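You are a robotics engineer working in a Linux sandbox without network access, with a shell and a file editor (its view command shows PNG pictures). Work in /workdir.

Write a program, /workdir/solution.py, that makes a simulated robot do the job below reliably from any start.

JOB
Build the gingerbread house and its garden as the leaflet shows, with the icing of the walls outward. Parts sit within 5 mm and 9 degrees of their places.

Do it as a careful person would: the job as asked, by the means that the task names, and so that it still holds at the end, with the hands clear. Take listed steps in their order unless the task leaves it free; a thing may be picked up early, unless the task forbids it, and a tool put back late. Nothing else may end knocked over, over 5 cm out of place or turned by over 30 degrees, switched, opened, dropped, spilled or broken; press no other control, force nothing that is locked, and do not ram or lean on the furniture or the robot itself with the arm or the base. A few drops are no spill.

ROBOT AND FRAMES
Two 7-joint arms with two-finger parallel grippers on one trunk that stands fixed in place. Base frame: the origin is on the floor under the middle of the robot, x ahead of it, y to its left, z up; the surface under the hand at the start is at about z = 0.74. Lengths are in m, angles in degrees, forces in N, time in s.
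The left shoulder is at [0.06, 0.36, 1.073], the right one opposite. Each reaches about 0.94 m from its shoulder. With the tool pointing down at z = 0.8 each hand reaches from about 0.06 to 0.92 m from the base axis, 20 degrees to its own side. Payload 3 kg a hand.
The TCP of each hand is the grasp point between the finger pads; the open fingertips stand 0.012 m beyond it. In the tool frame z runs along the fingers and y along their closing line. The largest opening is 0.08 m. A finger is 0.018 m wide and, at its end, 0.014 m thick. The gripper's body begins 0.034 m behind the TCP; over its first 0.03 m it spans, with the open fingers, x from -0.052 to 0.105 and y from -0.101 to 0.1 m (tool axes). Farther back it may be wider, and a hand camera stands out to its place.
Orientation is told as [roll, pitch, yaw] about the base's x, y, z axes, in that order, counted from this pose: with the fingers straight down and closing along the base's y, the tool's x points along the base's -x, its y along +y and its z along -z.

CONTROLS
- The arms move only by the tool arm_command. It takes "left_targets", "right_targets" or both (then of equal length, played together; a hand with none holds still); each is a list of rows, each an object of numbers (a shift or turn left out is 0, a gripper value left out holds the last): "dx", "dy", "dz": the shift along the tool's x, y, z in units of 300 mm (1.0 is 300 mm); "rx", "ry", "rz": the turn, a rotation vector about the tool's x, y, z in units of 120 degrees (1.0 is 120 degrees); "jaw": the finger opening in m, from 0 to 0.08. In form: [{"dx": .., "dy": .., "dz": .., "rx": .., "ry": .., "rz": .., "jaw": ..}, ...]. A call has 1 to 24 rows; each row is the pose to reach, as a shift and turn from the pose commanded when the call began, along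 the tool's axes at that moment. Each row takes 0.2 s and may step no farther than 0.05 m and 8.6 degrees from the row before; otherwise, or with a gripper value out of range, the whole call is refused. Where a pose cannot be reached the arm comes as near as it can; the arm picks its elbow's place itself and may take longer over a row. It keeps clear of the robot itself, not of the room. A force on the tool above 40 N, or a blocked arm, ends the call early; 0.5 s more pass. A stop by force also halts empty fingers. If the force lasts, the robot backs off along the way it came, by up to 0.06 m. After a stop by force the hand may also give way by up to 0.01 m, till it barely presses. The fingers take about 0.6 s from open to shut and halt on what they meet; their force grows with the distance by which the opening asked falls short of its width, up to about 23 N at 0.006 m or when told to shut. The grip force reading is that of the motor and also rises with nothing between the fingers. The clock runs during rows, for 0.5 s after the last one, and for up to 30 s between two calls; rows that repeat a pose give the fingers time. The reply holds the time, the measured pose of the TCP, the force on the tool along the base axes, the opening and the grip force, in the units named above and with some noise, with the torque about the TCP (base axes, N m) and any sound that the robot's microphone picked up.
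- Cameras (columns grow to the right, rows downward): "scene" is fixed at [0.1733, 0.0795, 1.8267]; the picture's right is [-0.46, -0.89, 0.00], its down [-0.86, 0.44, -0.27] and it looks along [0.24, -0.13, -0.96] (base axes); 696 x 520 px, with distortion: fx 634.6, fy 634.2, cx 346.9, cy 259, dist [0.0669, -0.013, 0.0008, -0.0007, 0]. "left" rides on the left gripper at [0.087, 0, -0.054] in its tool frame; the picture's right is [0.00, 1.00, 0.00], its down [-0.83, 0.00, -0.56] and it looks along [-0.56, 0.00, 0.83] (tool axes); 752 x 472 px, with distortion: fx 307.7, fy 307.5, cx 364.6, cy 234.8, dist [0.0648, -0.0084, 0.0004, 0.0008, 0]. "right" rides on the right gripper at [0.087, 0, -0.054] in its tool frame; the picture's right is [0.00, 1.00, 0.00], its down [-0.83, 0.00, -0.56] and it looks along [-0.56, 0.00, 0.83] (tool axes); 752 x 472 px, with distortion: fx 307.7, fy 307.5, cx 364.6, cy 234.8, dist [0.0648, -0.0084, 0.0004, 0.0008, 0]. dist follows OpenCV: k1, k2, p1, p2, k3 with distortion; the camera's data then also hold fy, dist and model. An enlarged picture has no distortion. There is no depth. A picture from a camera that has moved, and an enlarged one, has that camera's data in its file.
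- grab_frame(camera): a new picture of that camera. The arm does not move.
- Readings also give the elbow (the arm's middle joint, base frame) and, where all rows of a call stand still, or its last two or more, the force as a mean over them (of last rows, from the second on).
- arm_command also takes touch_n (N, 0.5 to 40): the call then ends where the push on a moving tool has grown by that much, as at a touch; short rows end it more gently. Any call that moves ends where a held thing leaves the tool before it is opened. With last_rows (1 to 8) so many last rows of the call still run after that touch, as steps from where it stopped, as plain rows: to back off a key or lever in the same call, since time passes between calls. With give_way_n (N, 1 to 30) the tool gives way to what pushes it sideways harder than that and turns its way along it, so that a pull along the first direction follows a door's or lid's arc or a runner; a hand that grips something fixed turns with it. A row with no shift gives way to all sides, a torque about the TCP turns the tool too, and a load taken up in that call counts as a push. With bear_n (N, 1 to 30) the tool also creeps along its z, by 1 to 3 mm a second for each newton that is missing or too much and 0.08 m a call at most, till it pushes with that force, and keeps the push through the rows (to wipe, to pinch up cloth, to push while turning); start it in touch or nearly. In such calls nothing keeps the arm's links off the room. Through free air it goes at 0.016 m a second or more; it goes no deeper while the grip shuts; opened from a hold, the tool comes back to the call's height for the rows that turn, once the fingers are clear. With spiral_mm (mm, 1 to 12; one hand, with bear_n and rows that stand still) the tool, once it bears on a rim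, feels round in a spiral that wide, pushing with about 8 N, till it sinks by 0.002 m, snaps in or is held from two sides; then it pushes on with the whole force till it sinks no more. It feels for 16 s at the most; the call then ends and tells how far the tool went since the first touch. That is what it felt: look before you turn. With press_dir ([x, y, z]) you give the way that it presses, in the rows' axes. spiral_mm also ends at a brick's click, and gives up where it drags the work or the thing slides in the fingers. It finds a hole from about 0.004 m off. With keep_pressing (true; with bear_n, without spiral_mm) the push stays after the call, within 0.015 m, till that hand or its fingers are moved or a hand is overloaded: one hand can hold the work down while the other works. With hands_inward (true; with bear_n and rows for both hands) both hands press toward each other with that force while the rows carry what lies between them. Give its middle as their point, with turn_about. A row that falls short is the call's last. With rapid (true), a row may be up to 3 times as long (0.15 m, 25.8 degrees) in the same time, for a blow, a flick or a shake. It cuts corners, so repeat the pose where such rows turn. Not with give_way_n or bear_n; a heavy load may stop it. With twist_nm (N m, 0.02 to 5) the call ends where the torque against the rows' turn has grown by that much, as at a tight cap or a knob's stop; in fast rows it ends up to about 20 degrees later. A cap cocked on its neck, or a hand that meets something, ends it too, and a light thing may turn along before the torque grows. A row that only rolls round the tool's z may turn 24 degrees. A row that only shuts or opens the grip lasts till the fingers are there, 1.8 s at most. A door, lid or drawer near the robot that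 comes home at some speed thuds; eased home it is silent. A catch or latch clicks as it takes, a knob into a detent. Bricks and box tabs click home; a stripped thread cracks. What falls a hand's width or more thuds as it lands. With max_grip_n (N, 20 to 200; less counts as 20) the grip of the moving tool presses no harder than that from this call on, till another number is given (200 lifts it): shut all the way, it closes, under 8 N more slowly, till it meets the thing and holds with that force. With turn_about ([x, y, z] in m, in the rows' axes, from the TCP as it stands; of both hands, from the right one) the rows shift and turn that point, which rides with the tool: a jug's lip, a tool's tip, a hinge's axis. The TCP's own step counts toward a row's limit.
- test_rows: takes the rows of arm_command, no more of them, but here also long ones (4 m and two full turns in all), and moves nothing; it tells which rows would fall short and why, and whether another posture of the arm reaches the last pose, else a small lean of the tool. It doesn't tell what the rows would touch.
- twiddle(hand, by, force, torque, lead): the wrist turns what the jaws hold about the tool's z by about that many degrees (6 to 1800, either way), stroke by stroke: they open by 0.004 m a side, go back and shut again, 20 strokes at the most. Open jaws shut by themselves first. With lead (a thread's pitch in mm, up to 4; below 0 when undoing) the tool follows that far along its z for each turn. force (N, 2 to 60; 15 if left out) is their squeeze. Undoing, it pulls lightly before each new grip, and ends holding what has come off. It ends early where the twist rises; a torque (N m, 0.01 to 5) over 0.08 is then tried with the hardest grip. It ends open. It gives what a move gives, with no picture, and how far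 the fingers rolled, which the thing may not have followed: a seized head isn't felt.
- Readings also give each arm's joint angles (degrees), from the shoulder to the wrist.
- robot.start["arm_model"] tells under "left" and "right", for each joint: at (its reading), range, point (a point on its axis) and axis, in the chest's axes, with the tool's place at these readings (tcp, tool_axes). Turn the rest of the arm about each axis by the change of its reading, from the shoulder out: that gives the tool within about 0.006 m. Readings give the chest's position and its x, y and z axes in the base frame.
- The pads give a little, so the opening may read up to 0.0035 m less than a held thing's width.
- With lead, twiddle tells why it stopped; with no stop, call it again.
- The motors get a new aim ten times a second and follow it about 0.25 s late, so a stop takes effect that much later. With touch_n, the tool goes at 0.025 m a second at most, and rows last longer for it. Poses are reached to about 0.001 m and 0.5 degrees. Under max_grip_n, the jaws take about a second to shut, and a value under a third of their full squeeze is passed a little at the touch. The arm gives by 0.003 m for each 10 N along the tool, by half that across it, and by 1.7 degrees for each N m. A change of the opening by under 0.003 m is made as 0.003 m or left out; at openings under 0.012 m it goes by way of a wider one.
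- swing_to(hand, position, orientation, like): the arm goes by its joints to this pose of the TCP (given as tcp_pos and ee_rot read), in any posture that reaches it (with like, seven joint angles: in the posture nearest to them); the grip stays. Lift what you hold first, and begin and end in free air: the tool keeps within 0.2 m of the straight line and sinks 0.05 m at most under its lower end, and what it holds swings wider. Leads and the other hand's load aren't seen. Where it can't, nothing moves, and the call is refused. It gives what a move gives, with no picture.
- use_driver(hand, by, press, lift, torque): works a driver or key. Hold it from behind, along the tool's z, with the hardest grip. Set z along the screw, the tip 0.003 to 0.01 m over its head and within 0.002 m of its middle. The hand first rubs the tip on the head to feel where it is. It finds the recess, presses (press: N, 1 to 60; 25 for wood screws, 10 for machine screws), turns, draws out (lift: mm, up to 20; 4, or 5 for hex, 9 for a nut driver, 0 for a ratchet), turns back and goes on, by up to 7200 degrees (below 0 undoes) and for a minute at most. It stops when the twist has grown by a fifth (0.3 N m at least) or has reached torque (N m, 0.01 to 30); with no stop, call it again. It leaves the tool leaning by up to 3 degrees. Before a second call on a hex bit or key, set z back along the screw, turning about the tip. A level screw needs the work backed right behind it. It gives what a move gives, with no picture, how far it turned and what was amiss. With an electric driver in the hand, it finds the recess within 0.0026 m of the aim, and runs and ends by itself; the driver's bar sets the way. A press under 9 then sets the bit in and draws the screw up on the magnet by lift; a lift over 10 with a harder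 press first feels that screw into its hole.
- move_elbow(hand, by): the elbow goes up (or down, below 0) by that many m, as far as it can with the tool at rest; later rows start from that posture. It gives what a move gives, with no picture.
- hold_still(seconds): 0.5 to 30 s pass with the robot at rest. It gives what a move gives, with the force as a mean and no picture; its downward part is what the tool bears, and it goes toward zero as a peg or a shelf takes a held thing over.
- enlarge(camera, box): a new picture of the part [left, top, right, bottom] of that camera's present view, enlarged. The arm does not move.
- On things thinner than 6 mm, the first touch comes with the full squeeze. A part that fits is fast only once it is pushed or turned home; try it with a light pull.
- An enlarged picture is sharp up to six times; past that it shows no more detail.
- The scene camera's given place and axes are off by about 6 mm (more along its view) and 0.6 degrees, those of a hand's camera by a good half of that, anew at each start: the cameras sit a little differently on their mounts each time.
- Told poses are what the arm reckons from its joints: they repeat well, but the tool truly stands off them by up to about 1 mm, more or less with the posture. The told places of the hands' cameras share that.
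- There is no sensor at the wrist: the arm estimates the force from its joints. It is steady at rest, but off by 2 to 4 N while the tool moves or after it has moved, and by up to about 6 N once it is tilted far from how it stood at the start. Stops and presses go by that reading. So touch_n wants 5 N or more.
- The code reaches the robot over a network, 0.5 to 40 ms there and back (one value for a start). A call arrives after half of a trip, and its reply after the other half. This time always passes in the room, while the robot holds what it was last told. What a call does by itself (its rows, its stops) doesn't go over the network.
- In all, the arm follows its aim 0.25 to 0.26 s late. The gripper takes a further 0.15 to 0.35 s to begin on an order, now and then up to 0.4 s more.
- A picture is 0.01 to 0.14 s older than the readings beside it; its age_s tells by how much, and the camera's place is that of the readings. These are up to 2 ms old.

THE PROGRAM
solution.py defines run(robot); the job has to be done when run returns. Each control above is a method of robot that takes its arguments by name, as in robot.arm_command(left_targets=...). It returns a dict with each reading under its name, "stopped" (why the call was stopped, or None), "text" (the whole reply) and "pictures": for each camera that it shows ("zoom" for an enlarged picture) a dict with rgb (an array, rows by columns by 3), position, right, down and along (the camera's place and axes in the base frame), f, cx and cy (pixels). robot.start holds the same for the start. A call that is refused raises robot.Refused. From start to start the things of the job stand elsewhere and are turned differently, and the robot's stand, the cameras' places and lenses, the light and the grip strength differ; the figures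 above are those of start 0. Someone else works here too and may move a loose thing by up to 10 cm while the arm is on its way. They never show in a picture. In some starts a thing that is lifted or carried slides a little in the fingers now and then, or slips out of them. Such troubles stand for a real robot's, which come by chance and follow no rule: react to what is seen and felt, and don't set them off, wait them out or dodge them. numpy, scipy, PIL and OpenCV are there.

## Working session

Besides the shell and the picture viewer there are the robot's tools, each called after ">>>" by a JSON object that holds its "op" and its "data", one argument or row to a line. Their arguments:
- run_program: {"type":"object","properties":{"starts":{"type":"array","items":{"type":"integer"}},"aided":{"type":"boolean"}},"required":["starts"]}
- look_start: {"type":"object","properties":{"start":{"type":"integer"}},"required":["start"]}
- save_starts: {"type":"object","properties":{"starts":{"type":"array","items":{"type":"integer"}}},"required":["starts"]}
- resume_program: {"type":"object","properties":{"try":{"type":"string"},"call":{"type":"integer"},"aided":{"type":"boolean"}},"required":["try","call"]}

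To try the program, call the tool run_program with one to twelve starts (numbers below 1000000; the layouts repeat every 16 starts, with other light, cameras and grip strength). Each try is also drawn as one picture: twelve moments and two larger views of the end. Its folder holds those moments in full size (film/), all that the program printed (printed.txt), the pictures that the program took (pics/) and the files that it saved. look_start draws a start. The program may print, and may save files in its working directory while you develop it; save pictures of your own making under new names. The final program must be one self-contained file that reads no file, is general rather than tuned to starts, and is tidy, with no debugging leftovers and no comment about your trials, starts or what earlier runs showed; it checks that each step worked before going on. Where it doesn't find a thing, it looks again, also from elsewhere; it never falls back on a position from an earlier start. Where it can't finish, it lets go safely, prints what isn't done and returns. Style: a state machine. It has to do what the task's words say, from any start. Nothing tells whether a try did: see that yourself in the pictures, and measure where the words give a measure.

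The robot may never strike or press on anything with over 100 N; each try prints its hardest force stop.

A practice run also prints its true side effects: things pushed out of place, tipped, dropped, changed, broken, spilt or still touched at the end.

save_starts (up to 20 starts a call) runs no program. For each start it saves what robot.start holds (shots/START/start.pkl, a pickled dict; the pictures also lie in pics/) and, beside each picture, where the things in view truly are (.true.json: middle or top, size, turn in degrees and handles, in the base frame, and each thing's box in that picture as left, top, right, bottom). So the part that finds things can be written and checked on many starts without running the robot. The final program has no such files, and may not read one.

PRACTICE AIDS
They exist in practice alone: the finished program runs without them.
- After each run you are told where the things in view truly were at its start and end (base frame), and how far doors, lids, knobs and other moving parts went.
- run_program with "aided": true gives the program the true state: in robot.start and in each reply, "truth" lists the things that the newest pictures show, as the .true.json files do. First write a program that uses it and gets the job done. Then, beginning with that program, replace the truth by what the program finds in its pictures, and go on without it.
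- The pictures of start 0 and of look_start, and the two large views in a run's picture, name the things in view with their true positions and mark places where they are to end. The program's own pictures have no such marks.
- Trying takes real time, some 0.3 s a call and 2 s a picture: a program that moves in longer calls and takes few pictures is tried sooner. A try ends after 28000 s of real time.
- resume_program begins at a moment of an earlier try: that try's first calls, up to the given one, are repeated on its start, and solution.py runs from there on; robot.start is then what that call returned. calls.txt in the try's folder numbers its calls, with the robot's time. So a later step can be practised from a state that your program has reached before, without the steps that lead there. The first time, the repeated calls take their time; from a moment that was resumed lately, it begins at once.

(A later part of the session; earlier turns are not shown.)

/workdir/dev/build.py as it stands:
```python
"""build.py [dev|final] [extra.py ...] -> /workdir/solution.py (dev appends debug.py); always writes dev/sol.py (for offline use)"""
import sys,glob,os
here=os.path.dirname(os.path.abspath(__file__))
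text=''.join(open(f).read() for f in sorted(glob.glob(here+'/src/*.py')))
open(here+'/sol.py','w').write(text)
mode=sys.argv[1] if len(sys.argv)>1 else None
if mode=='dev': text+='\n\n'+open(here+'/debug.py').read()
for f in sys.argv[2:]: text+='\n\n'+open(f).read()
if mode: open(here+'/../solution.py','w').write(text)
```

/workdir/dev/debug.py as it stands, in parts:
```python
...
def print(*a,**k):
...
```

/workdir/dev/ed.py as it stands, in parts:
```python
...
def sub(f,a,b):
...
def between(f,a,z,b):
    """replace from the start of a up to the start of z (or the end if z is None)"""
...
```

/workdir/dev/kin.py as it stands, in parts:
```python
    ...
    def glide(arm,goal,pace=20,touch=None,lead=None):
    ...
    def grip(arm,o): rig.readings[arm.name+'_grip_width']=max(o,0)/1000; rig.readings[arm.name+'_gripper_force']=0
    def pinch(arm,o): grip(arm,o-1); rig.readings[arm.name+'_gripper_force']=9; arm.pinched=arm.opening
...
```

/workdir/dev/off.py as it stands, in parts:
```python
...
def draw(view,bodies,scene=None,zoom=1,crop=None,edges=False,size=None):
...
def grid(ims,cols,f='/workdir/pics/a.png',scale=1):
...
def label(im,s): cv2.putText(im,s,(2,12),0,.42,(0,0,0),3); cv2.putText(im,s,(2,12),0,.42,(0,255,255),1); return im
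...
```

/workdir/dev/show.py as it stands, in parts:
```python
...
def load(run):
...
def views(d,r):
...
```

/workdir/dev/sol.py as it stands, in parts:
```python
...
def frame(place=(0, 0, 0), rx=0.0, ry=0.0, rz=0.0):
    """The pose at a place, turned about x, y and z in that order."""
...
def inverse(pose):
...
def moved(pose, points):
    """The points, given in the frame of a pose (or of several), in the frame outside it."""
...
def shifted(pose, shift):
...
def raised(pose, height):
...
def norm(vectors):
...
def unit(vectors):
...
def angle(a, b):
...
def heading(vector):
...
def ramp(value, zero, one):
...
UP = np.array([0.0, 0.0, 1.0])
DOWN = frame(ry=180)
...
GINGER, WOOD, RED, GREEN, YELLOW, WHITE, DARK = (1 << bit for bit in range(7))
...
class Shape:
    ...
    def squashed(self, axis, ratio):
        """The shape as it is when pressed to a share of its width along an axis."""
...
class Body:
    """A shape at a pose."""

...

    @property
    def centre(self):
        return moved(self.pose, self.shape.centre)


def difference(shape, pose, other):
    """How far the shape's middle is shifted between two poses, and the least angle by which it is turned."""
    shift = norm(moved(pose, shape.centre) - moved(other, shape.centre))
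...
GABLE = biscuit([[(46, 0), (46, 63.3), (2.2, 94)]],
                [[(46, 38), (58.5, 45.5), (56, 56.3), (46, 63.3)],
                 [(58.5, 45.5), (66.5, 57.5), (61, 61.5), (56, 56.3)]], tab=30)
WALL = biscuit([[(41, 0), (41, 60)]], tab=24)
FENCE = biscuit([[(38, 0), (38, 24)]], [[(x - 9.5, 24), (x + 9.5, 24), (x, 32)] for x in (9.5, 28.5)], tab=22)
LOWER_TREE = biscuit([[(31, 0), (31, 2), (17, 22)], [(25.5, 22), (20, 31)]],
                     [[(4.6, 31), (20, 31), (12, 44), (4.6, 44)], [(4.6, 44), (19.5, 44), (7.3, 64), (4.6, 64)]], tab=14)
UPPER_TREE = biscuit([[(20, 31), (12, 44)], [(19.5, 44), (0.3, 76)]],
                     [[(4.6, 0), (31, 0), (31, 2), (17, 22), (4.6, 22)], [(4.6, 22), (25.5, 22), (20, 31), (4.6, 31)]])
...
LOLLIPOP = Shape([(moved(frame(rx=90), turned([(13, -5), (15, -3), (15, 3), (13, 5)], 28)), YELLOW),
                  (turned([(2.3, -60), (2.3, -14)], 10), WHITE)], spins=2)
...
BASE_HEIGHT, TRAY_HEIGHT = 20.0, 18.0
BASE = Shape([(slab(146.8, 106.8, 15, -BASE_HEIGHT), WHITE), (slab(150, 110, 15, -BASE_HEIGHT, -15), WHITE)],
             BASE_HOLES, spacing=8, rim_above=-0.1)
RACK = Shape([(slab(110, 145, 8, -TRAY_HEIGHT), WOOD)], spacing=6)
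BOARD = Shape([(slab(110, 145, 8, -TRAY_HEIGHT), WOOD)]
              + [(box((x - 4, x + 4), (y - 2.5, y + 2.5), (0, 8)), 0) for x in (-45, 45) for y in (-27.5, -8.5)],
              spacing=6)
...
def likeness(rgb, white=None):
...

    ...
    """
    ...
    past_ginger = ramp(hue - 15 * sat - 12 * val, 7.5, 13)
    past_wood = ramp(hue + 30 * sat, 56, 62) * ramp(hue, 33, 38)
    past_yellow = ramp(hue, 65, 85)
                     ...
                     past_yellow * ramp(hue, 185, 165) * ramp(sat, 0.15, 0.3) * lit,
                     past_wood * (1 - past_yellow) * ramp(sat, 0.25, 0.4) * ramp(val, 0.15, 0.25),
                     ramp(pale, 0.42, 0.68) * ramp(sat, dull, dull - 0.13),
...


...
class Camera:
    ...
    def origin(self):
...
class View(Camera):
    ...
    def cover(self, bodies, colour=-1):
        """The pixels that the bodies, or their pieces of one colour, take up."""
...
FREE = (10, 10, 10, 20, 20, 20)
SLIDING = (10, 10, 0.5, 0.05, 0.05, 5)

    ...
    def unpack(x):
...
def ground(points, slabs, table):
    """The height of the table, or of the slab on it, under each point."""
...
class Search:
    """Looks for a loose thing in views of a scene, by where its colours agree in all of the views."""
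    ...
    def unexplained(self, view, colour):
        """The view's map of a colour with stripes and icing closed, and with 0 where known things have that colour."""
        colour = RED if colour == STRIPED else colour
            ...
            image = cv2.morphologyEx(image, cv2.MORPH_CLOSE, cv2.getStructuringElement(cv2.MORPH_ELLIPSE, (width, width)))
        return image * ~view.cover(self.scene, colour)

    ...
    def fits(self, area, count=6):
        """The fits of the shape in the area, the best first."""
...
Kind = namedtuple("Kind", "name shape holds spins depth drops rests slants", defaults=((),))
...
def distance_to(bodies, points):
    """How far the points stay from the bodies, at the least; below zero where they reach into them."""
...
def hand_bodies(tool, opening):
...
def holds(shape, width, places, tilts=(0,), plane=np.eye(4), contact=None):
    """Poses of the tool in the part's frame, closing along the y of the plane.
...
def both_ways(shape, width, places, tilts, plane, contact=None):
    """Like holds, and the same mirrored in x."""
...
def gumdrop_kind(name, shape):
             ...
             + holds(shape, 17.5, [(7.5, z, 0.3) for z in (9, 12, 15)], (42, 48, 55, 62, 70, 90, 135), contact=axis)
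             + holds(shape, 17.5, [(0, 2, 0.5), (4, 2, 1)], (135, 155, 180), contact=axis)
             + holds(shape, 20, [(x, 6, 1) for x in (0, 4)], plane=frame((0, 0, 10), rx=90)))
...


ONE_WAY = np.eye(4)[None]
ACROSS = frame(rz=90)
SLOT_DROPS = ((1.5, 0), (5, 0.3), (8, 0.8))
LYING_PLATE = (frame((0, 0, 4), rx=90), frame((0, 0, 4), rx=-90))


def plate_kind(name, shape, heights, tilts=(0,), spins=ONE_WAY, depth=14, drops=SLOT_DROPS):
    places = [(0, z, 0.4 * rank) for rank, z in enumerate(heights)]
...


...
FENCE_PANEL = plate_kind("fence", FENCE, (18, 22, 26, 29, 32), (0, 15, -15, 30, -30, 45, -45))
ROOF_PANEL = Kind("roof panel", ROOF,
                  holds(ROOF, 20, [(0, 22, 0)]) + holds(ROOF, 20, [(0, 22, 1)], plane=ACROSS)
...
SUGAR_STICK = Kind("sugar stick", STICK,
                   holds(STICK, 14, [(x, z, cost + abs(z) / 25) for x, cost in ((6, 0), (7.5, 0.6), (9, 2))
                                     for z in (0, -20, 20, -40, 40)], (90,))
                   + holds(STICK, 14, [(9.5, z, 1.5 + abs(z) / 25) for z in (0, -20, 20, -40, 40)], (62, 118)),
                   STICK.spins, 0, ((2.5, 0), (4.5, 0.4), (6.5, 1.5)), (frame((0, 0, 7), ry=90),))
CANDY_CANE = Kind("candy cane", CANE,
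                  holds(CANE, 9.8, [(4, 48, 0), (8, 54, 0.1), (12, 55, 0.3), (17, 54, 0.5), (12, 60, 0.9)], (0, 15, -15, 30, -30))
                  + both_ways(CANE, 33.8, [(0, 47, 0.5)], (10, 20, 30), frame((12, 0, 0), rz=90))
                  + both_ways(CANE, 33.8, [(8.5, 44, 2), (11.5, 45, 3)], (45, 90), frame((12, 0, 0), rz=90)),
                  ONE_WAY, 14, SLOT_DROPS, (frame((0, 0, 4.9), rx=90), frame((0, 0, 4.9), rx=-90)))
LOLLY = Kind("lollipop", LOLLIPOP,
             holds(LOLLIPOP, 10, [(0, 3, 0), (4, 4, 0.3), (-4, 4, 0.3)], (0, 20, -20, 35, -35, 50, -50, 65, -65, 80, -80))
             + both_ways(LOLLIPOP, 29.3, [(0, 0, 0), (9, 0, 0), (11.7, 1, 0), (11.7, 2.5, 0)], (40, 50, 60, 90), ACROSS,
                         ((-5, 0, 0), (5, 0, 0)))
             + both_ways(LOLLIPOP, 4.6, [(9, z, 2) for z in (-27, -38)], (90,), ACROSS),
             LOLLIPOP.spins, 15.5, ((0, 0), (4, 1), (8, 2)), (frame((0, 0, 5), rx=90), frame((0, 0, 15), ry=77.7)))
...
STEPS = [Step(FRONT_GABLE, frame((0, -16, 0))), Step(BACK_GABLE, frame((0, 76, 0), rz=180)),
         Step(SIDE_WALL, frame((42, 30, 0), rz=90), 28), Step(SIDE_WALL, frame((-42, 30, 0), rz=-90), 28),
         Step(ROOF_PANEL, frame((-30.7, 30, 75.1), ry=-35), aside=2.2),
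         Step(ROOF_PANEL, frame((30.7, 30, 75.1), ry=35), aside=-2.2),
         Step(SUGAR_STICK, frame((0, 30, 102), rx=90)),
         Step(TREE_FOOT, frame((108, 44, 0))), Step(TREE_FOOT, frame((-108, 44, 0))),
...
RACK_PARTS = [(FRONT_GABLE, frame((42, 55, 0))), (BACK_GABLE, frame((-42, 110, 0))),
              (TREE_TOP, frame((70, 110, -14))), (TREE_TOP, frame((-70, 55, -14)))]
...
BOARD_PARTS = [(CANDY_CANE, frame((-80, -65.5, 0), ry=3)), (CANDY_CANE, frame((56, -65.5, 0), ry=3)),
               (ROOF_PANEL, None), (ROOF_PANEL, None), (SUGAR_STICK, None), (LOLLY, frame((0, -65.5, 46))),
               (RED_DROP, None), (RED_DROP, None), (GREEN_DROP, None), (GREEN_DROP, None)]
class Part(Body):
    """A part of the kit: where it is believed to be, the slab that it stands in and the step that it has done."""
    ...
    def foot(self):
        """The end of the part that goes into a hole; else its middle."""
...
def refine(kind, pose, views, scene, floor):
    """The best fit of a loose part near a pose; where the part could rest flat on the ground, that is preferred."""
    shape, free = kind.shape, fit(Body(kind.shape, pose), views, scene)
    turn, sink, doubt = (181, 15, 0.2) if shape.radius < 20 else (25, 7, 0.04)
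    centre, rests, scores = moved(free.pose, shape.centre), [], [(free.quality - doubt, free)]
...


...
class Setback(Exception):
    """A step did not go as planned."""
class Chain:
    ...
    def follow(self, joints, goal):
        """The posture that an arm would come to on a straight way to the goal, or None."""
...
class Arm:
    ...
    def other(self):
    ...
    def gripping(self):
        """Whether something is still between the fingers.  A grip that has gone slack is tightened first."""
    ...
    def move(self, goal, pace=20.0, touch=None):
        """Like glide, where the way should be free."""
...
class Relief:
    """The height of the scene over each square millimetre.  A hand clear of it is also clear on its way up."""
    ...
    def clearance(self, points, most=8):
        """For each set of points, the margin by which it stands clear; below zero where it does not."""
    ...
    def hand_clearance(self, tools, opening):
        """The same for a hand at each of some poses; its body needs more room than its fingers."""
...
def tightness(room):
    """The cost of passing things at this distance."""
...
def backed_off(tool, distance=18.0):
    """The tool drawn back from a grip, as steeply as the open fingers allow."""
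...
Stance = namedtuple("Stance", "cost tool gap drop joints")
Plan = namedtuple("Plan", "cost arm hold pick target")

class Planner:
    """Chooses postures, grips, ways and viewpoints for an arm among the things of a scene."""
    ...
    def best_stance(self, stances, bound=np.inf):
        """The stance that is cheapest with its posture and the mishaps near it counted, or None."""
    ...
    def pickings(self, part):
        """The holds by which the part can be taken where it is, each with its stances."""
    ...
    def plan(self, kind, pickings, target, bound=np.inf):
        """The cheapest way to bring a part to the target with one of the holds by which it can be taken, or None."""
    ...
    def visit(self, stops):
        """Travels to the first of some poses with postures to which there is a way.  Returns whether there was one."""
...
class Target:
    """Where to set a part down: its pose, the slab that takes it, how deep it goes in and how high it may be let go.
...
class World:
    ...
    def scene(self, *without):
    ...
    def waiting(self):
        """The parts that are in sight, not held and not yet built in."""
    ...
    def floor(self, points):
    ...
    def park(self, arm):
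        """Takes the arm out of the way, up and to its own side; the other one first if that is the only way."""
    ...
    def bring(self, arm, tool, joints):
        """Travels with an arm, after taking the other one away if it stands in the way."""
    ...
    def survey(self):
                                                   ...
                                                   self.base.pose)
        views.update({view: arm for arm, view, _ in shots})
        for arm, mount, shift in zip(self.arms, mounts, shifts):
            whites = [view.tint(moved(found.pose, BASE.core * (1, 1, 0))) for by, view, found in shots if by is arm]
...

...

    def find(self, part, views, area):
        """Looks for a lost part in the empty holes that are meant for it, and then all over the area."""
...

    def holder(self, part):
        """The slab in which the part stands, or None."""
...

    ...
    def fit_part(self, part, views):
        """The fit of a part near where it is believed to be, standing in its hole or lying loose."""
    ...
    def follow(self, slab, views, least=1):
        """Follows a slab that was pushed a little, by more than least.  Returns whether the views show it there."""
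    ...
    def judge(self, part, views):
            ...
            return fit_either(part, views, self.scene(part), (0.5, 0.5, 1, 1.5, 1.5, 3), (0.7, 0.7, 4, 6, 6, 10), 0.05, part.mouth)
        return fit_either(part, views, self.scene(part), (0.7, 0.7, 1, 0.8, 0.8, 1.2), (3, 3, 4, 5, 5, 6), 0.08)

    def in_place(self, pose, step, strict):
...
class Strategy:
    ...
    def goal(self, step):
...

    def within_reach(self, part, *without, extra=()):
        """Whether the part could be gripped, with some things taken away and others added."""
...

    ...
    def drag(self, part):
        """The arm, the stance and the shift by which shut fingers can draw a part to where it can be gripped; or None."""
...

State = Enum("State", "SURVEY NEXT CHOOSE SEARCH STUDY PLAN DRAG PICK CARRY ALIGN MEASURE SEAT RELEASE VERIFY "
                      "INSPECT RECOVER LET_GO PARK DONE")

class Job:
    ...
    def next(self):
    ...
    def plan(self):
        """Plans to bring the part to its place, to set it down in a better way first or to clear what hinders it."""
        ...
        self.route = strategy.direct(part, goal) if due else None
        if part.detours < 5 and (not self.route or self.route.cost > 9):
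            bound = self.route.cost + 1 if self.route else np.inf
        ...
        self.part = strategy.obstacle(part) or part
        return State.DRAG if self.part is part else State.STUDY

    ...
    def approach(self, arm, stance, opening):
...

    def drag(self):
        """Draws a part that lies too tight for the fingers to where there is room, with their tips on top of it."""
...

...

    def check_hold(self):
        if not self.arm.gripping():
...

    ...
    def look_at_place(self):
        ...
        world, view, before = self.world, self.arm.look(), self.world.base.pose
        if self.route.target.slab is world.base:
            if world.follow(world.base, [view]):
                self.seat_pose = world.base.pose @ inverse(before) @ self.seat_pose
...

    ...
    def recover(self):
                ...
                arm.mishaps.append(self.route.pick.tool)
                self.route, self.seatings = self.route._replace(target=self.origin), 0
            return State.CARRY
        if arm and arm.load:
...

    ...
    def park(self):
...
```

```bash
cd /workdir/dev; cp -r src src_bak6; cat ed.py; cat > t25.py <<'E'
from w27 import *
for d in sorted(glob.glob('/workdir/runs/027_start*')):
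    R=pickle.load(open(d+'/rec.pkl','rb')); print(d[-2:],[round(float(p[2,3]),1) for n,p in R['slabs']],[a[1].round(1).tolist() for a in R['arms']])
E
python t25.py; cat kin.py | head -90
```

```text
import glob
def path(f): return f if f.startswith('/') else glob.glob('/workdir/dev/src/'+f+'*')[0]
def sub(f,a,b):
    f=path(f); s=open(f).read(); assert s.count(a)==1,(f,s.count(a),a[:80]); open(f,'w').write(s.replace(a,b))
def between(f,a,z,b):
    """replace from the start of a up to the start of z (or the end if z is None)"""
    f=path(f); s=open(f).read(); assert s.count(a)==1,(f,s.count(a),a); i=s.index(a); j=len(s) if z is None else s.index(z,i+1); open(f,'w').write(s[:i]+b+s[j:])
64 [759.2, 757.3, 757.9] [[-0.4, -0.5, 0.2], [0.4, 0.5, -0.0]]
65 [760.1, 759.3, 759.8] [[-0.0, -0.3, 0.5], [0.0, 0.3, 0.6]]
66 [759.3, 757.4, 757.0] [[-0.1, -0.3, 0.1], [0.1, 0.3, 0.1]]
67 [760.7, 760.1, 759.7] [[-0.1, 0.6, 0.7], [0.1, -0.6, 0.7]]
69 [758.5, 756.4, 756.3] [[-0.2, -0.2, -0.6], [0.2, 0.2, -0.5]]
71 [759.0, 755.9, 757.2] [[0.7, -0.3, -0.4], [-0.7, 0.3, -0.1]]
72 [760.2, 757.3, 757.8] [[-0.5, 0.0, 0.3], [0.5, -0.0, -0.2]]
75 [758.7, 755.9, 756.4] [[-0.2, 0.1, 0.1], [0.2, -0.1, -0.6]]
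78 [759.7, 758.3, 757.8] [[0.1, -0.5, 0.3], [-0.1, 0.5, -0.0]]
79 [759.7, 758.1, 759.2] [[-0.4, -0.1, -0.3], [0.4, 0.1, 0.5]]
"""kinematic dry run of the whole job on the surveyed layouts (no vision)"""
from sim import *
from multiprocessing import Pool
import io,contextlib
def settle(k,p):
    if 'gum' not in k.name: return p
    t=angle(p[:3,2],UP); c=moved(p,k.shape.centre); z=moved(p,k.shape.corners)[:,2].min()
    if abs(t-24)<1: return frame((*c[:2],z))
    if abs(t-130)<1: return frame((*p[:2,3],z),rz=heading(p[:3,2]))@k.rests[1]
    return p
def one(lay):
    j=world(lay); w=j.world; rig=w.rig; rig.readings=dict(rig.readings); out=[]; n=[0]
    def put(arm,q):
        T=arm.chain.forward(q[None])[0][0]; R=rig.readings; R[arm.name+'_joint angles']=q; R[arm.name+'_tcp_pos']=T[:3,3]/1000; R[arm.name+'_ee_rot']=py(T@DOWN)[3:]; n[0]+=1
    def glide(arm,goal,pace=20,touch=None,lead=None):
        q=arm.chain.follow(arm.joints,goal)
        if q is None:
            q,_=arm.chain.solve(goal,arm.joints[None],False); q=q[0]; m=offset(arm.chain.forward(q[None])[0][0],goal)
            if norm(m)>3: out.append('!glide'); return False
        put(arm,q); return True
    def grip(arm,o): rig.readings[arm.name+'_grip_width']=max(o,0)/1000; rig.readings[arm.name+'_gripper_force']=0
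    def pinch(arm,o): grip(arm,o-1); rig.readings[arm.name+'_gripper_force']=9; arm.pinched=arm.opening
    class V(Camera):
        def fill(s,*a): return 1,1
    def look(arm,*a): c=arm.camera(arm.tool); c.__class__=V; return c
    Arm.glide,Arm.swing,Arm.grip,Arm.pinch,Arm.look=glide,lambda a,q:put(a,q) or True,grip,pinch,look
    sol.fit=lambda b,*a,**k:Fit(b.pose,1,1,1,None); sol.refine=lambda k,p,*a:Fit(settle(k,p),1,1,1,None); World.face=lambda *a:None
    for a in w.arms: put(a,a.joints)
    def command(arm,rows,**k):
        r=rows[-1]; glide(arm,arm.tool@twist(np.array([r[x] for x in('dx','dy','dz','rx','ry','rz')])*(300,300,300,120,120,120)))
    Arm.command=command
    FIX={7:frame((583.85,-504.23,756.4),15.43,13.39,65.44),14:frame((574.8,-481.21,756.25),14.46,1.8,83.73)}
    for p in w.parts:
        if p.pose is None: p.pose=FIX[lay]
        elif p.kind is LOLLY and not p.slab and abs(p.pose[2,1])>.9: p.pose=frame((*p.pose[:2,3],745),rx=90,rz=heading(p.pose[:3,2])+90)
        elif 'gum' in p.kind.name and angle(p.pose[:3,2],UP)>120: p.pose=frame((*p.centre[:2],749),ry=91.8)
    ex=World.examine
    def examine(*a):
        v=ex(*a)
        if len(v)<3: out.append(f'W{len(v)-1}')
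        return v
    World.examine=examine
    st=State.NEXT; j.surveyed=True; t0=time.process_time()
    while st is not State.DONE:
        t=time.process_time(); s0=st
        try: st=getattr(j,st.name.lower())()
        except Setback as e:
            out.append(f'[{s0.name}:{e}]'); pickle.dump((rig.readings,[(p.pose,p.step is not None) for p in w.parts],[(a.load is not None and w.parts.index(a.load),a.held) for a in w.arms],j.stance and tuple(j.stance)),open(f'/tmp/stuck{lay}_{len(out)}.pkl','wb')); j.setbacks+=4; st=State.RECOVER
            if j.setbacks>9:
                p=j.candidates()[0]; p.pose,p.slab,p.step=j.strategy.goal(j.step).pose,w.base,j.step; st=State.NEXT
                for a in w.arms: a.load=None
                if s0 is State.PARK: break
        if s0 is State.NEXT and j.step: out.append(f'{[s is j.step for s in STEPS].index(True)}:')
        if s0 is State.PLAN and st is State.PICK: r=j.route; out.append(f'{r.arm.name[0]}{r.cost:.1f}'+('' if r.target.step else f'>({j.part.kind.name[:5]}{"H"*bool(r.target.slab)})'))
        if s0 is State.DRAG: out.append('DRAG')
        if st is State.INSPECT: st=State.PARK
        if time.process_time()-t>12: out.append(f'({s0.name} {time.process_time()-t:.0f}s)')
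    print(lay,' '.join(out).replace(': ',':'),f'| moves {n[0]} cpu {time.process_time()-t0:.0f}',flush=True)
if __name__=='__main__':
    with Pool(2,maxtasksperchild=1) as P: P.map(one,[int(a) for a in sys.argv[1:]] or range(16),1)
```

```bash
cd /workdir; ls; ls shots | head -30 | tr '\n' ' '; python - <<'E'
import json,glob,cv2,numpy as np
ims=[]
for s in (0,3,5,9):
    f=glob.glob(f'shots/{s}/pics/*scene.png')
    if not f: continue
    im=cv2.imread(f[0]); J=json.load(open(f[0].replace('.png','.json')))
    P=np.array(J['position']); R=np.array([J['right'],J['down'],J['along']])
    for x in (0.15,0.2,0.25,0.3):
        pts=np.array([(x,y,.74) for y in np.linspace(-.6,.6,25)]); l=(pts-P)@R.T; u=l[:,:2]/l[:,2:]; u*=1+J['dist'][0]*(u**2).sum(1,keepdims=True); u=u*J['f']+(J['cx'],J['cy'])
        for p in u.astype(int): cv2.circle(im,tuple(p),1,(0,255,255),-1)
    ims.append(im)
cv2.imwrite('pics/a.png',np.vstack([np.hstack(ims[:2]),np.hstack(ims[2:4])]))
E
```

```text
dev
pics
runs
shots
solution.py
start0
tr.py
0 1 10 11 12 13 14 15 2 3 4 5 6 7 8 9 
```

View /workdir/pics/a.png

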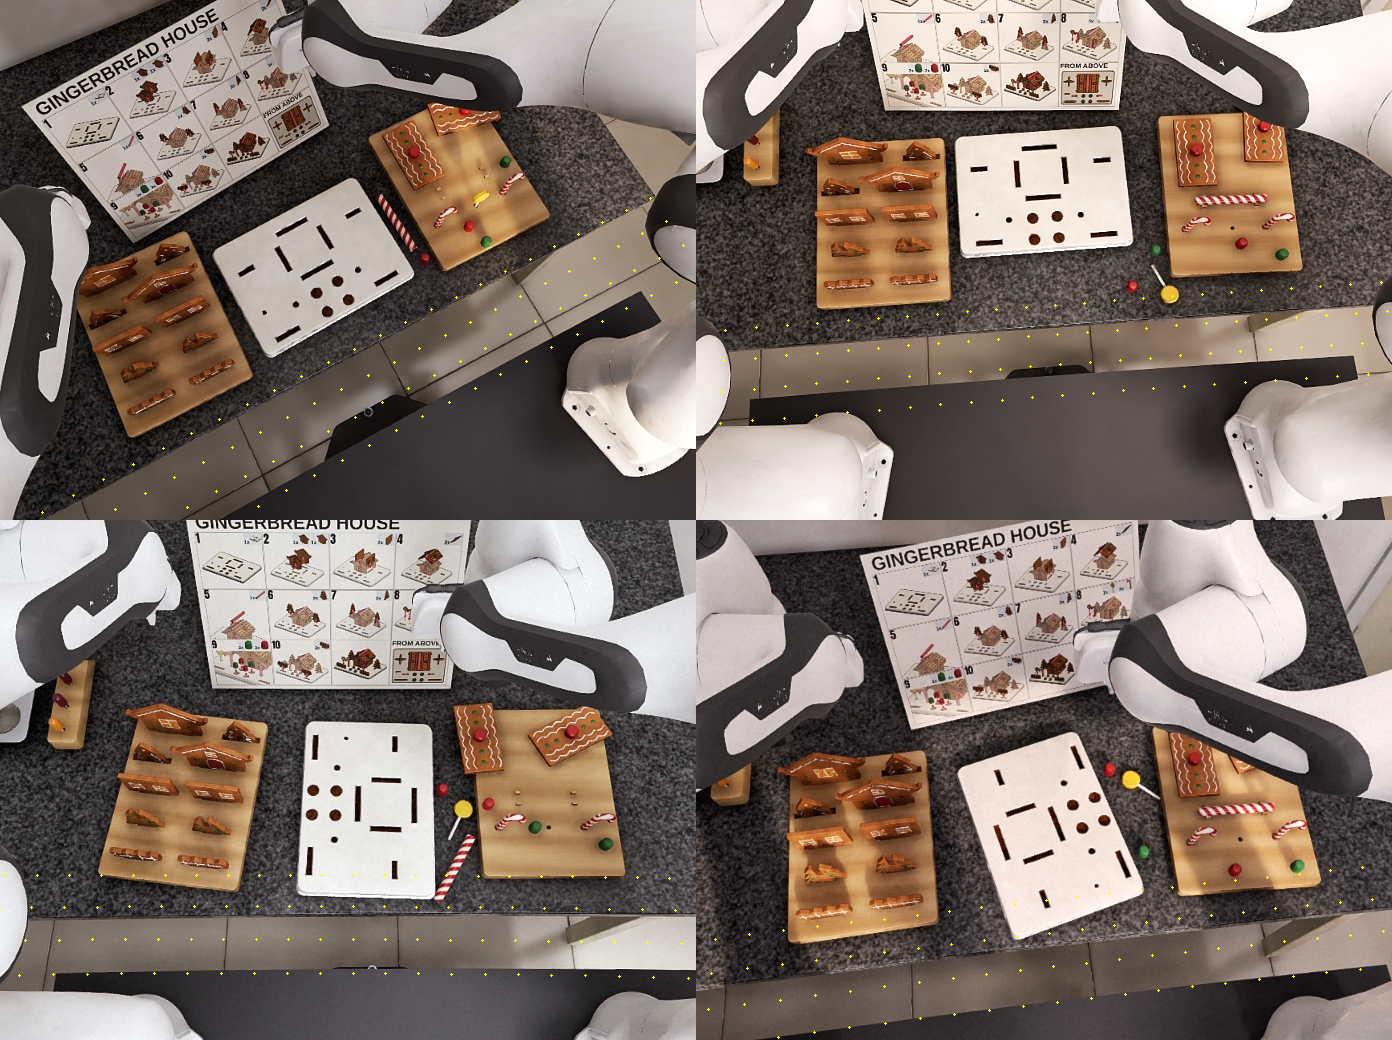

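```bash
cd /workdir/dev; cat > p1.py <<'E'
from ed import *
sub('30',"ramp(hue + 30 * sat, 56, 62) * ramp(hue, 33, 38)","ramp(hue + 30 * sat, 56, 62) * ramp(hue + 15 * sat, 42, 47)")
sub('30',"ramp(sat, 0.25, 0.4) * ramp(val, 0.15, 0.25)","ramp(sat, 0.25, 0.4) * ramp(val, 0.09, 0.17)")
sub('30',"SLIDING = (10, 10, 0.5, 0.05, 0.05, 5)","SLIDING = (10, 10, 0.01, 0.02, 0.02, 5)")
# decorations of the gingerbread are not sweets
sub('35','''with 0 where known things have that colour."""''','''with 0 where known things may have that colour."""''')
sub('35',"return image * ~view.cover(self.scene, colour)","return image * ~view.cover(self.scene, colour | GINGER * (colour in (RED, GREEN)))")
sub('40','''             + holds(shape, 17.5, [(0, 2, 0.5)''','''             + holds(shape, 17.5, [(9.5, 14, 0.8)], (55, 62, 70), contact=axis)
             + holds(shape, 17.5, [(0, 2, 0.5)''')
between('40',"def plate_kind(","ROOF_PANEL = ",'''def plate_kind(name, shape, heights, foot, tilts=(0,), spins=ONE_WAY, depth=14, drops=SLOT_DROPS):
    """A plate is held by its faces at one of the heights; if it has fallen over, by its foot's width and height."""
    grips = holds(shape, 8, [(0, z, 0.4 * rank) for rank, z in enumerate(heights)], tilts)
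    grips += both_ways(shape, foot[0], [(9.5, foot[1], 0), (11, foot[1], 1.5)], (90,), ACROSS)
    return Kind(name, shape, grips, spins, depth, drops, LYING_PLATE)


FRONT_GABLE = plate_kind("front gable", GABLE, (70, 76), (60, -11.5), (0, 15, -15))
BACK_GABLE = FRONT_GABLE._replace(name="back gable")
SIDE_WALL = plate_kind("side wall", WALL, (44, 48, 52), (48, -11.5))
TREE_FOOT = plate_kind("lower tree half", LOWER_TREE, (38, 42, 48), (28, -11.5), (0, 15, -15), LOWER_TREE.spins)
TREE_TOP = plate_kind("upper tree half", UPPER_TREE, (62, 65, 68, 71, 74), (62, 1), (0, 15, -15), UPPER_TREE.spins, 33,
                      ((5, 0), (9, 0.2), (13, 0.4), (17, 0.8), (21, 1.5)))
FENCE_PANEL = plate_kind("fence", FENCE, (18, 22, 26, 29, 32), (44, -11.5), (0, 15, -15, 30, -30, 45, -45))
''')
sub('40','''             + both_ways(LOLLIPOP, 4.6,''','''             + [hold for turn, aside in ((25, 0), (45, 1), (60, 5)) for sign in (1, -1)
                for hold in both_ways(LOLLIPOP, 29.3, [(9, aside, 0.5 + aside / 4)], (90,), frame(ry=sign * turn) @ ACROSS)]
             + both_ways(LOLLIPOP, 4.6,''')
sub('40',"turn, sink, doubt = (181, 15, 0.2) if shape.radius < 20 else (25, 7, 0.04)","turn, sink, doubt = (181, 15, 0.2) if shape.radius < 20 else (25, 7, 0.1 if kind is LOLLY else 0.04)")
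sub('65','''        views.update({view: arm for arm, view, _ in shots})
''','''        self.table = self.base.pose[2, 3] - BASE_HEIGHT
        self.rack.pose[2, 3] = self.board.pose[2, 3] = self.table + TRAY_HEIGHT
        views.update({view: arm for arm, view, _ in shots})
''')
between('65',"    def find(self, part","    def holder(",'''    def vacancies(self, kind):
        """The empty holes that are meant for parts of a kind, each as its slab and the pose of a part in it."""
        taken = [part.pose[:3, 3] for part in self.scene(*self.slabs) if part.kind is kind]
        kits = (self.rack, RACK_PARTS), (self.board, BOARD_PARTS), (self.base, [step[:2] for step in STEPS])
        holes = [(slab, slab.pose @ home) for slab, kit in kits for owner, home in kit if owner is kind and kind.depth > 10]
        return [(slab, pose) for slab, pose in holes if all(norm(place - pose[:3, 3]) > 10 for place in taken)]

    def find(self, part, views, area):
        """Looks for a lost part in the empty holes that are meant for it, and then all over the area."""
        scene = self.scene()
        for slab, pose in self.vacancies(part.kind):
            found = self.fit_part(Part(part.kind, slab, pose), views)
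            if found.quality > 0.55:
                part.pose, part.slab = found.pose, slab
                return
        for found in Search(part.shape, views, scene, self.floor).fits(area)[:3]:
            if found.quality > 0.55 and distance_to(scene, moved(found.pose, part.shape.centre)[None]) > 0:
                part.pose = found.pose
                part.pose = self.fit_part(part, views).pose
                part.slab = self.holder(part)
                return

''')
sub('65',"(3, 3, 4, 5, 5, 6), 0.08)","(3, 3, 4, 5, 5, 6),\n                          0.2 if part.shape.radius < 20 else 0.08)")
between('65',"    def within_reach(",None,'''    def relay(self, part, target):
        """The plans of two hands: one lifts a fallen plate and offers it upright, the other takes it on.  Or None."""
        world, relief, relays = self.world, self.world.relief(part), []
        for giver in self.planners(part, relief):
            taker = Planner(giver.arm.other, relief)
            slab = world.rack if taker.arm.side > 0 else world.board
            for (hold, stances), yaw in itertools.product(giver.pickings(part), range(0, 360, 30)):
                pose = frame((*slab.centre[:2], world.table + 230), rz=yaw)
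                tool = pose @ hold.tool
                if tool[1, 2] * taker.arm.side < 0.8 or tool[2, 0] > 0:
                    continue
                pick, posture = giver.best_stance(stances), giver.posture(tool)
                if pick and posture:
                    beside = Planner(taker.arm, Relief(hand_bodies(tool, hold.width), world.table))
                    if onward := taker.plan(part.kind, beside.pickings(Part(part.kind, slab, pose)), target):
                        cost = hold.cost + pick.cost + posture[0] / 2 + onward.cost
                        relays.append(Plan(cost, giver.arm, hold, pick, target, Relay(tool, posture[1], onward)))
        return min(relays, key=lambda plan: plan.cost, default=None)

    def within_reach(self, part, *without, extra=(), bound=11):
        """Whether the part could be gripped, with some things taken away and others added."""
        planners = self.planners(part, self.world.relief(part, *without, extra=extra))
        return any(planner.best_stance(stances, bound - hold.cost)
                   for hold, stances in planners[0].pickings(part) for planner in planners)

    def obstacle(self, part):
        """The loose or pegged part that has to be moved before this one can be gripped or else shoved; or None."""
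        near = sorted((other for other in self.world.waiting()
                       if other is not part and other.detours < 2 and other.slab is not self.world.rack),
                      key=lambda other: norm(other.centre - part.centre) + 100 * (other.kind is CANDY_CANE))[:5]
        for frees, counts in ((self.within_reach, (1, 2, 3)), (self.shove, (0, 1))):
            for group in itertools.chain(*(itertools.combinations(near, count) for count in counts)):
                if frees(part, *group) and (movable := [other for other in group if self.within_reach(other)] or not group):
                    return group and movable[0]
        return None

    def shove(self, part, *without):
        """The arm, the stance and the shift by which shut fingers can push a part to where it can be gripped; or None."""
        world, body = self.world, moved(part.pose, part.shape.pieces[0])
        around, relief = world.relief(*without), world.relief(part, *without)
        middle, skin = np.r_[body.mean(0)[:2], world.floor(body.mean(0))], moved(part.pose, part.shape.skin)
        front = min(middle[0], *(moved(slab.pose, slab.shape.corners)[:, 0].min() for slab in world.slabs))
        yaws = heading(part.pose[:3, 2]) + np.arange(0, 360, 180 if part.kind is SUGAR_STICK else 30)
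        for distance, yaw in itertools.product(range(25, 130, 20) if not part.slab else (), yaws):
            track = frame(middle, rz=yaw)
            shifts, local = np.linspace(0, distance, 8)[:, None] * track[:3, 0], moved(inverse(track), skin)
            rear = local[np.abs(local[:, 1]) < 14, 0].min() - 4
            tools = np.array([track @ frame((rear - half, 0, 15), rz=turn + flip) @ DOWN
                              for half, turn in ((9, 0), (14.5, 90)) for flip in (0, 180)])
            room = np.min([around.hand_clearance(tools, 0)]
                          + [relief.hand_clearance(shifted(tools, shift), 0) for shift in shifts], 0)
            if (room.max() >= 0.9 and middle[0] + shifts[-1, 0] >= front and np.ptp(world.floor(middle + shifts)) < 1
                    and relief.clearance(part.marks + shifts[:, None] + UP, 0.6).min() > 0
                    and self.within_reach(Part(part.kind, None, shifted(part.pose, 0.85 * shifts[-1])), part, *without, bound=9)):
                stances = [Stance(tightness(room[k]), tools[k], 0, 0, None) for k in np.argsort(-room)]
                for planner in self.planners(part, relief):
                    if stance := planner.best_stance(stances):
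                        return planner.arm, stance, shifts[-1] + 4 * track[:3, 0]
        return None

    def endangered(self, step):
        """A loose part that would be hard to grip once the step is done, or None."""
        loose = [part for part in self.world.waiting() if not part.slab]
        built = Body(step.kind.shape, self.goal(step).pose)
        for part, bound in itertools.product(loose, (7, 11)):
            if (part.kind is not step.kind and not part.detours and norm(part.centre - built.centre) < 220
                    and not self.within_reach(part, *loose, extra=[built], bound=bound)
                    and self.within_reach(part, *loose, bound=bound)):
                return part
        return None
''')
sub('65','''                if frees(part, *group) and (movable := [other for other in group if self.within_reach(other)] or not group):
                    return group and movable[0]
''','''                if frees(part, *group):
                    return next((other for other in group if self.within_reach(other)), None)
''')
sub('60','''Plan = namedtuple("Plan", "cost arm hold pick target")''','''Plan = namedtuple("Plan", "cost arm hold pick target relay", defaults=(None,))
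Relay = namedtuple("Relay", "tool joints onward")''')
sub('70','''STUDY PLAN DRAG PICK CARRY ALIGN MEASURE SEAT RELEASE VERIFY "
                      "INSPECT''','''STUDY PLAN SHOVE PICK HAND_OVER CARRY ALIGN MEASURE SEAT RELEASE "
                      "VERIFY INSPECT''')
sub('70','''        if part.detours < 5 and (not''','''        if due and not self.route and part.kind.rests is LYING_PLATE:
            self.route = strategy.relay(part, goal)
        elif part.detours < 5 and (not''')
sub('70',"return State.DRAG if self.part is part","return State.SHOVE if self.part is part")
between('70',"    def drag(self):","    def check_hold(",'''    def shove(self):
        """Pushes a part that lies too tight for the fingers to where there is room."""
        part, way = self.part, self.strategy.shove(self.part)
        if not way:
            raise Setback("no grip would do")
        arm, stance, shift = way
        tool = self.approach(arm, stance, 0)
        if tool is not None:
            arm.move(raised(tool, 18), 5, touch=10)
            arm.move(tool, 2.5, touch=7)
            arm.glide(shifted(tool, shift), 4, touch=7)
            part.pose = shifted(part.pose, (arm.tool - tool)[:3, 3] - 4 * unit(shift))
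            arm.move(shifted(arm.tool, -3 * unit(shift)), 3)
            arm.move(raised(arm.tool, 45), 5)
            self.setbacks += 1
        return State.STUDY if self.setbacks < self.PATIENCE else State.PARK

    def grasp(self, arm, hold):
        """Closes the fingers on the part, which then is the arm's load."""
        part = self.part
        arm.pinch(hold.width)
        if not (arm.gripping() and -5.5 < arm.opening - hold.width < 2.5 and arm.opening > 2):
            raise Setback(f"the fingers closed to {arm.opening:.0f} mm")
        part.shape = part.kind.shape.squashed(hold.tool[:3, 1], min((arm.opening + 0.3 + arm.squeeze / 50) / hold.width, 1))
        arm.load, arm.held, self.seatings, self.drift = part, inverse(hold.tool), 0, np.eye(4)

    def pick(self):
        """Grips the part and lifts it."""
        part, (_, arm, hold, stance, target, relay) = self.part, self.route
        tool = self.approach(arm, stance, hold.width + 2 * stance.gap)
        if tool is None:
            return State.STUDY if self.setbacks < self.PATIENCE else State.PARK
        arm.move(backed_off(tool), 5, touch=10)
        arm.move(tool, 2.5, touch=8)
        self.grasp(arm, hold)
        arm.mishaps.pop()
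        self.hold_doubted, self.base_checked = part.pegged and target.depth > 0, False
        self.origin = Target(part.pose, part.slab, part.kind.depth * bool(part.slab), RETURN_DROPS)
        way, part.slab = part.pose[:3, 2] if self.origin.depth else UP, None
        arm.move(shifted(arm.tool, way * 25), 4)
        return State.HAND_OVER if relay else State.CARRY

    def hand_over(self):
        """Holds the part upright in the air, and takes it over from above with the other hand."""
        world, part, giver, (offer, posture, onward) = self.world, self.part, self.arm, self.route.relay
        taker, tool, wide = onward.arm, onward.pick.tool, onward.hold.width + 28
        self.seatings += 2
        self.check_hold()
        world.park(taker)
        world.bring(giver, offer, posture)
        self.check_hold()
        taker.grip(wide)
        joints = taker.chain.follow(onward.pick.joints, raised(tool, 200))
        if joints is None or not world.planner(taker).visit([(raised(tool, 200), joints)]):
            raise Setback("the hands cannot meet")
        try:
            taker.move(raised(tool, 50), 15)
            taker.move(tool, 2.5, touch=8)
            self.grasp(taker, onward.hold)
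        except Setback:
            taker.grip(wide)
            taker.move(raised(tool, 200))
            raise
        slab, pose = world.vacancies(part.kind)[0]
        self.arm, self.route, self.origin = taker, onward, Target(pose, slab, part.kind.depth, RETURN_DROPS)
        giver.load, self.hold_doubted = None, True
        giver.grip(self.wide)
        giver.move(giver.tool @ frame((0, 0, -60)), 5)
        taker.move(raised(taker.tool, 150))
        return State.CARRY

''')
sub('70',"        if self.route.target.slab is world.base:\n","        if self.route.target.slab is world.base and angle(view.origin - self.route.target.mouth, UP) < 70:\n")
sub('60','''    @property
    def entry(self):''','''    @property
    def mouth(self):
        """The point over the target at the height of its slab's top."""
        return np.r_[self.pose[:2, 3], self.slab.pose[2, 3]]

    @property
    def entry(self):''')
sub('70','''self.route._replace(target=self.origin), 0
            return State.CARRY''','''self.route._replace(target=self.origin, relay=None), 0
            return State.HAND_OVER if self.route.relay else State.CARRY''')
sub('40',"LYING_PLATE = (","RETURN_DROPS = ((0.8, 0), (4, 1), (8, 2))\nLYING_PLATE = (")
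sub('/workdir/dev/kin.py',"if s0 is State.DRAG: out.append('DRAG')","if s0 is State.SHOVE: out.append('SHOVE')")
E
python p1.py && cd .. && python dev/build.py && cd dev && cat > t26.py <<'E'
# refit recorded lollipop / candy refines with the present code
from w27 import *
for d in sorted(glob.glob('/workdir/runs/027_start*')):
    R=pickle.load(open(d+'/rec.pkl','rb'))
    for k,r in [(k,r) for k,r in enumerate(R['rec']) if r['name']=='LOLLIPOP' and r['who']=='refine'][:3]:
        sc=unpack(r['scene']); sl=[b for b in sc if b.shape in (BASE,RACK,BOARD)]
        f=refine(LOLLY,r['start'],views(d,r),sc,lambda p:ground(p,sl,740.))
        print(d[-2:],k,f"{r['q']:.2f}",py(r['pose']),f'{f.quality:.2f}',py(f.pose))
E
python t26.py 2>&1 | grep -v Gimbal
```

```text
65 266 0.78 [ 553.5 -314.5  764.2   90.2    0.    -1.2] 0.79 [ 553.5 -314.5  764.2   90.2    0.    -1.2]
66 43 0.95 [ 410.3 -177.7  746.2  -92.4  -12.3  -25.9] 0.97 [ 410.3 -177.8  746.5  -92.1  -13.1  -26.1]
66 285 0.52 [ 411.4 -178.8  745.4   90.     0.   150.5] 0.58 [ 411.8 -178.8  745.4   90.2   -0.1  150.3]
66 297 0.88 [ 410.7 -179.1  744.8   90.     0.   150.5] 0.88 [ 410.7 -179.1  744.8   90.     0.   150.5]
67 43 0.96 [ 283.2 -202.   744.9   90.5  -13.2  -66.8] 0.88 [ 284.  -202.8  744.8   90.1   -0.1  -65. ]
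67 254 0.85 [ 285.1 -203.6  745.9   89.8   -0.   -65.7] 0.88 [ 285.1 -203.6  746.    89.8   -0.   -65.7]
67 260 0.73 [ 519.  -248.2  764.3   90.1    0.  -136.9] 0.74 [ 519.  -248.2  764.3   90.1    0.  -136.9]
69 43 0.97 [ 413.4 -132.5  748.2   83.1   16.1   58.7] 0.90 [ 413.5 -132.1  744.9   90.    -0.    62.1]
69 267 0.80 [ 414.2 -132.5  744.6   90.3   -0.    62.6] 0.86 [ 414.3 -132.5  744.7   90.3    0.    62.6]
69 268 0.78 [ 413.4 -132.6  745.    90.2   -0.    62.6] 0.83 [ 413.4 -132.6  745.    90.3    0.    62.6]
71 278 0.86 [ 559.7 -452.7  762.4   90.2    0.    -0.8] 0.86 [ 559.7 -452.7  762.4   90.2    0.    -0.8]
72 43 0.90 [ 467.1 -223.7  772.8   -0.8   57.1   29.8] 0.94 [ 467.1 -223.7  772.8   -0.9   57.1   29.7]
72 158 0.86 [ 466.7 -223.7  773.3   -0.6   57.3   30.2] 0.90 [ 466.7 -223.7  773.2   -0.7   57.5   30.1]
72 276 0.75 [ 468.1 -223.8  773.6   -0.7   57.4   30.1] 0.78 [ 468.1 -223.8  773.6   -0.5   57.4   30.4]
75 43 0.95 [ 395.1 -196.9  746.8  -89.   -10.1    5.5] 0.91 [ 394.9 -196.   745.3   90.     0.  -174.5]
75 261 0.60 [ 396.  -196.4  745.4   90.2   -0.1 -174.5] 0.61 [ 396.  -196.4  745.4   90.2   -0.1 -174.5]
75 263 0.00 [ 401.1 -199.3  744.9   90.    -0.  -178.2] 0.00 [ 401.1 -199.3  744.9   90.    -0.  -178.2]
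78 42 0.96 [ 500.6 -264.1  745.6   89.8    0.   107.9] 0.96 [ 500.6 -264.1  745.6   89.8    0.   107.9]
78 146 0.94 [ 500.7 -264.   745.6   89.8    0.   108. ] 0.95 [ 500.7 -264.   745.6   89.8    0.   108. ]
78 273 0.77 [ 499.7 -265.7  749.    82.1    1.1  104.1] 0.69 [ 499.1 -266.9  746.3   89.5   -0.   105. ]
79 43 0.95 [ 515.  -123.6  745.8   89.7    0.   123.4] 0.95 [ 515.  -123.6  745.8   89.7    0.   123.4]
79 255 0.76 [ 514.5 -126.3  749.4   82.1    2.6  119.4] 0.68 [ 514.3 -126.7  746.3   89.9   -0.   120.9]
79 256 0.77 [ 513.7 -127.   749.1   82.9    2.9  120.3] 0.69 [ 514.6 -126.9  745.9   89.6    0.   119.8]
```

```bash
cd /workdir/dev; cat > t27.py <<'E'
from w27 import *
ims=[]
for run,k in (('027_start78',273),('027_start79',255),('027_start75',261),('027_start66',285)):
    d,R=load(run); r=R['rec'][k]; sc=unpack(r['scene']); sl=[b for b in sc if b.shape in (BASE,RACK,BOARD)]; V=views(d,r)
    f=refine(LOLLY,r['start'],V,sc,lambda p:ground(p,sl,740.)); b=Body(LOLLIPOP,f.pose)
    for v in V:
        g=fit(b,[v],sc,(5,5,.05,.05,.05,10),(4,2.5,1.5),frame(b.centre))
        ims.append(label(draw(v,[b],sc,crop=b,size=380),f"{run[-2:]} q{f.quality:.2f} own{g.quality:.2f} {(g.pose-f.pose)[:2,3].round(1)}"))
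grid(ims,4)
E
python t27.py 2>&1 | grep -v Gimbal
```

```text
(no output)
```

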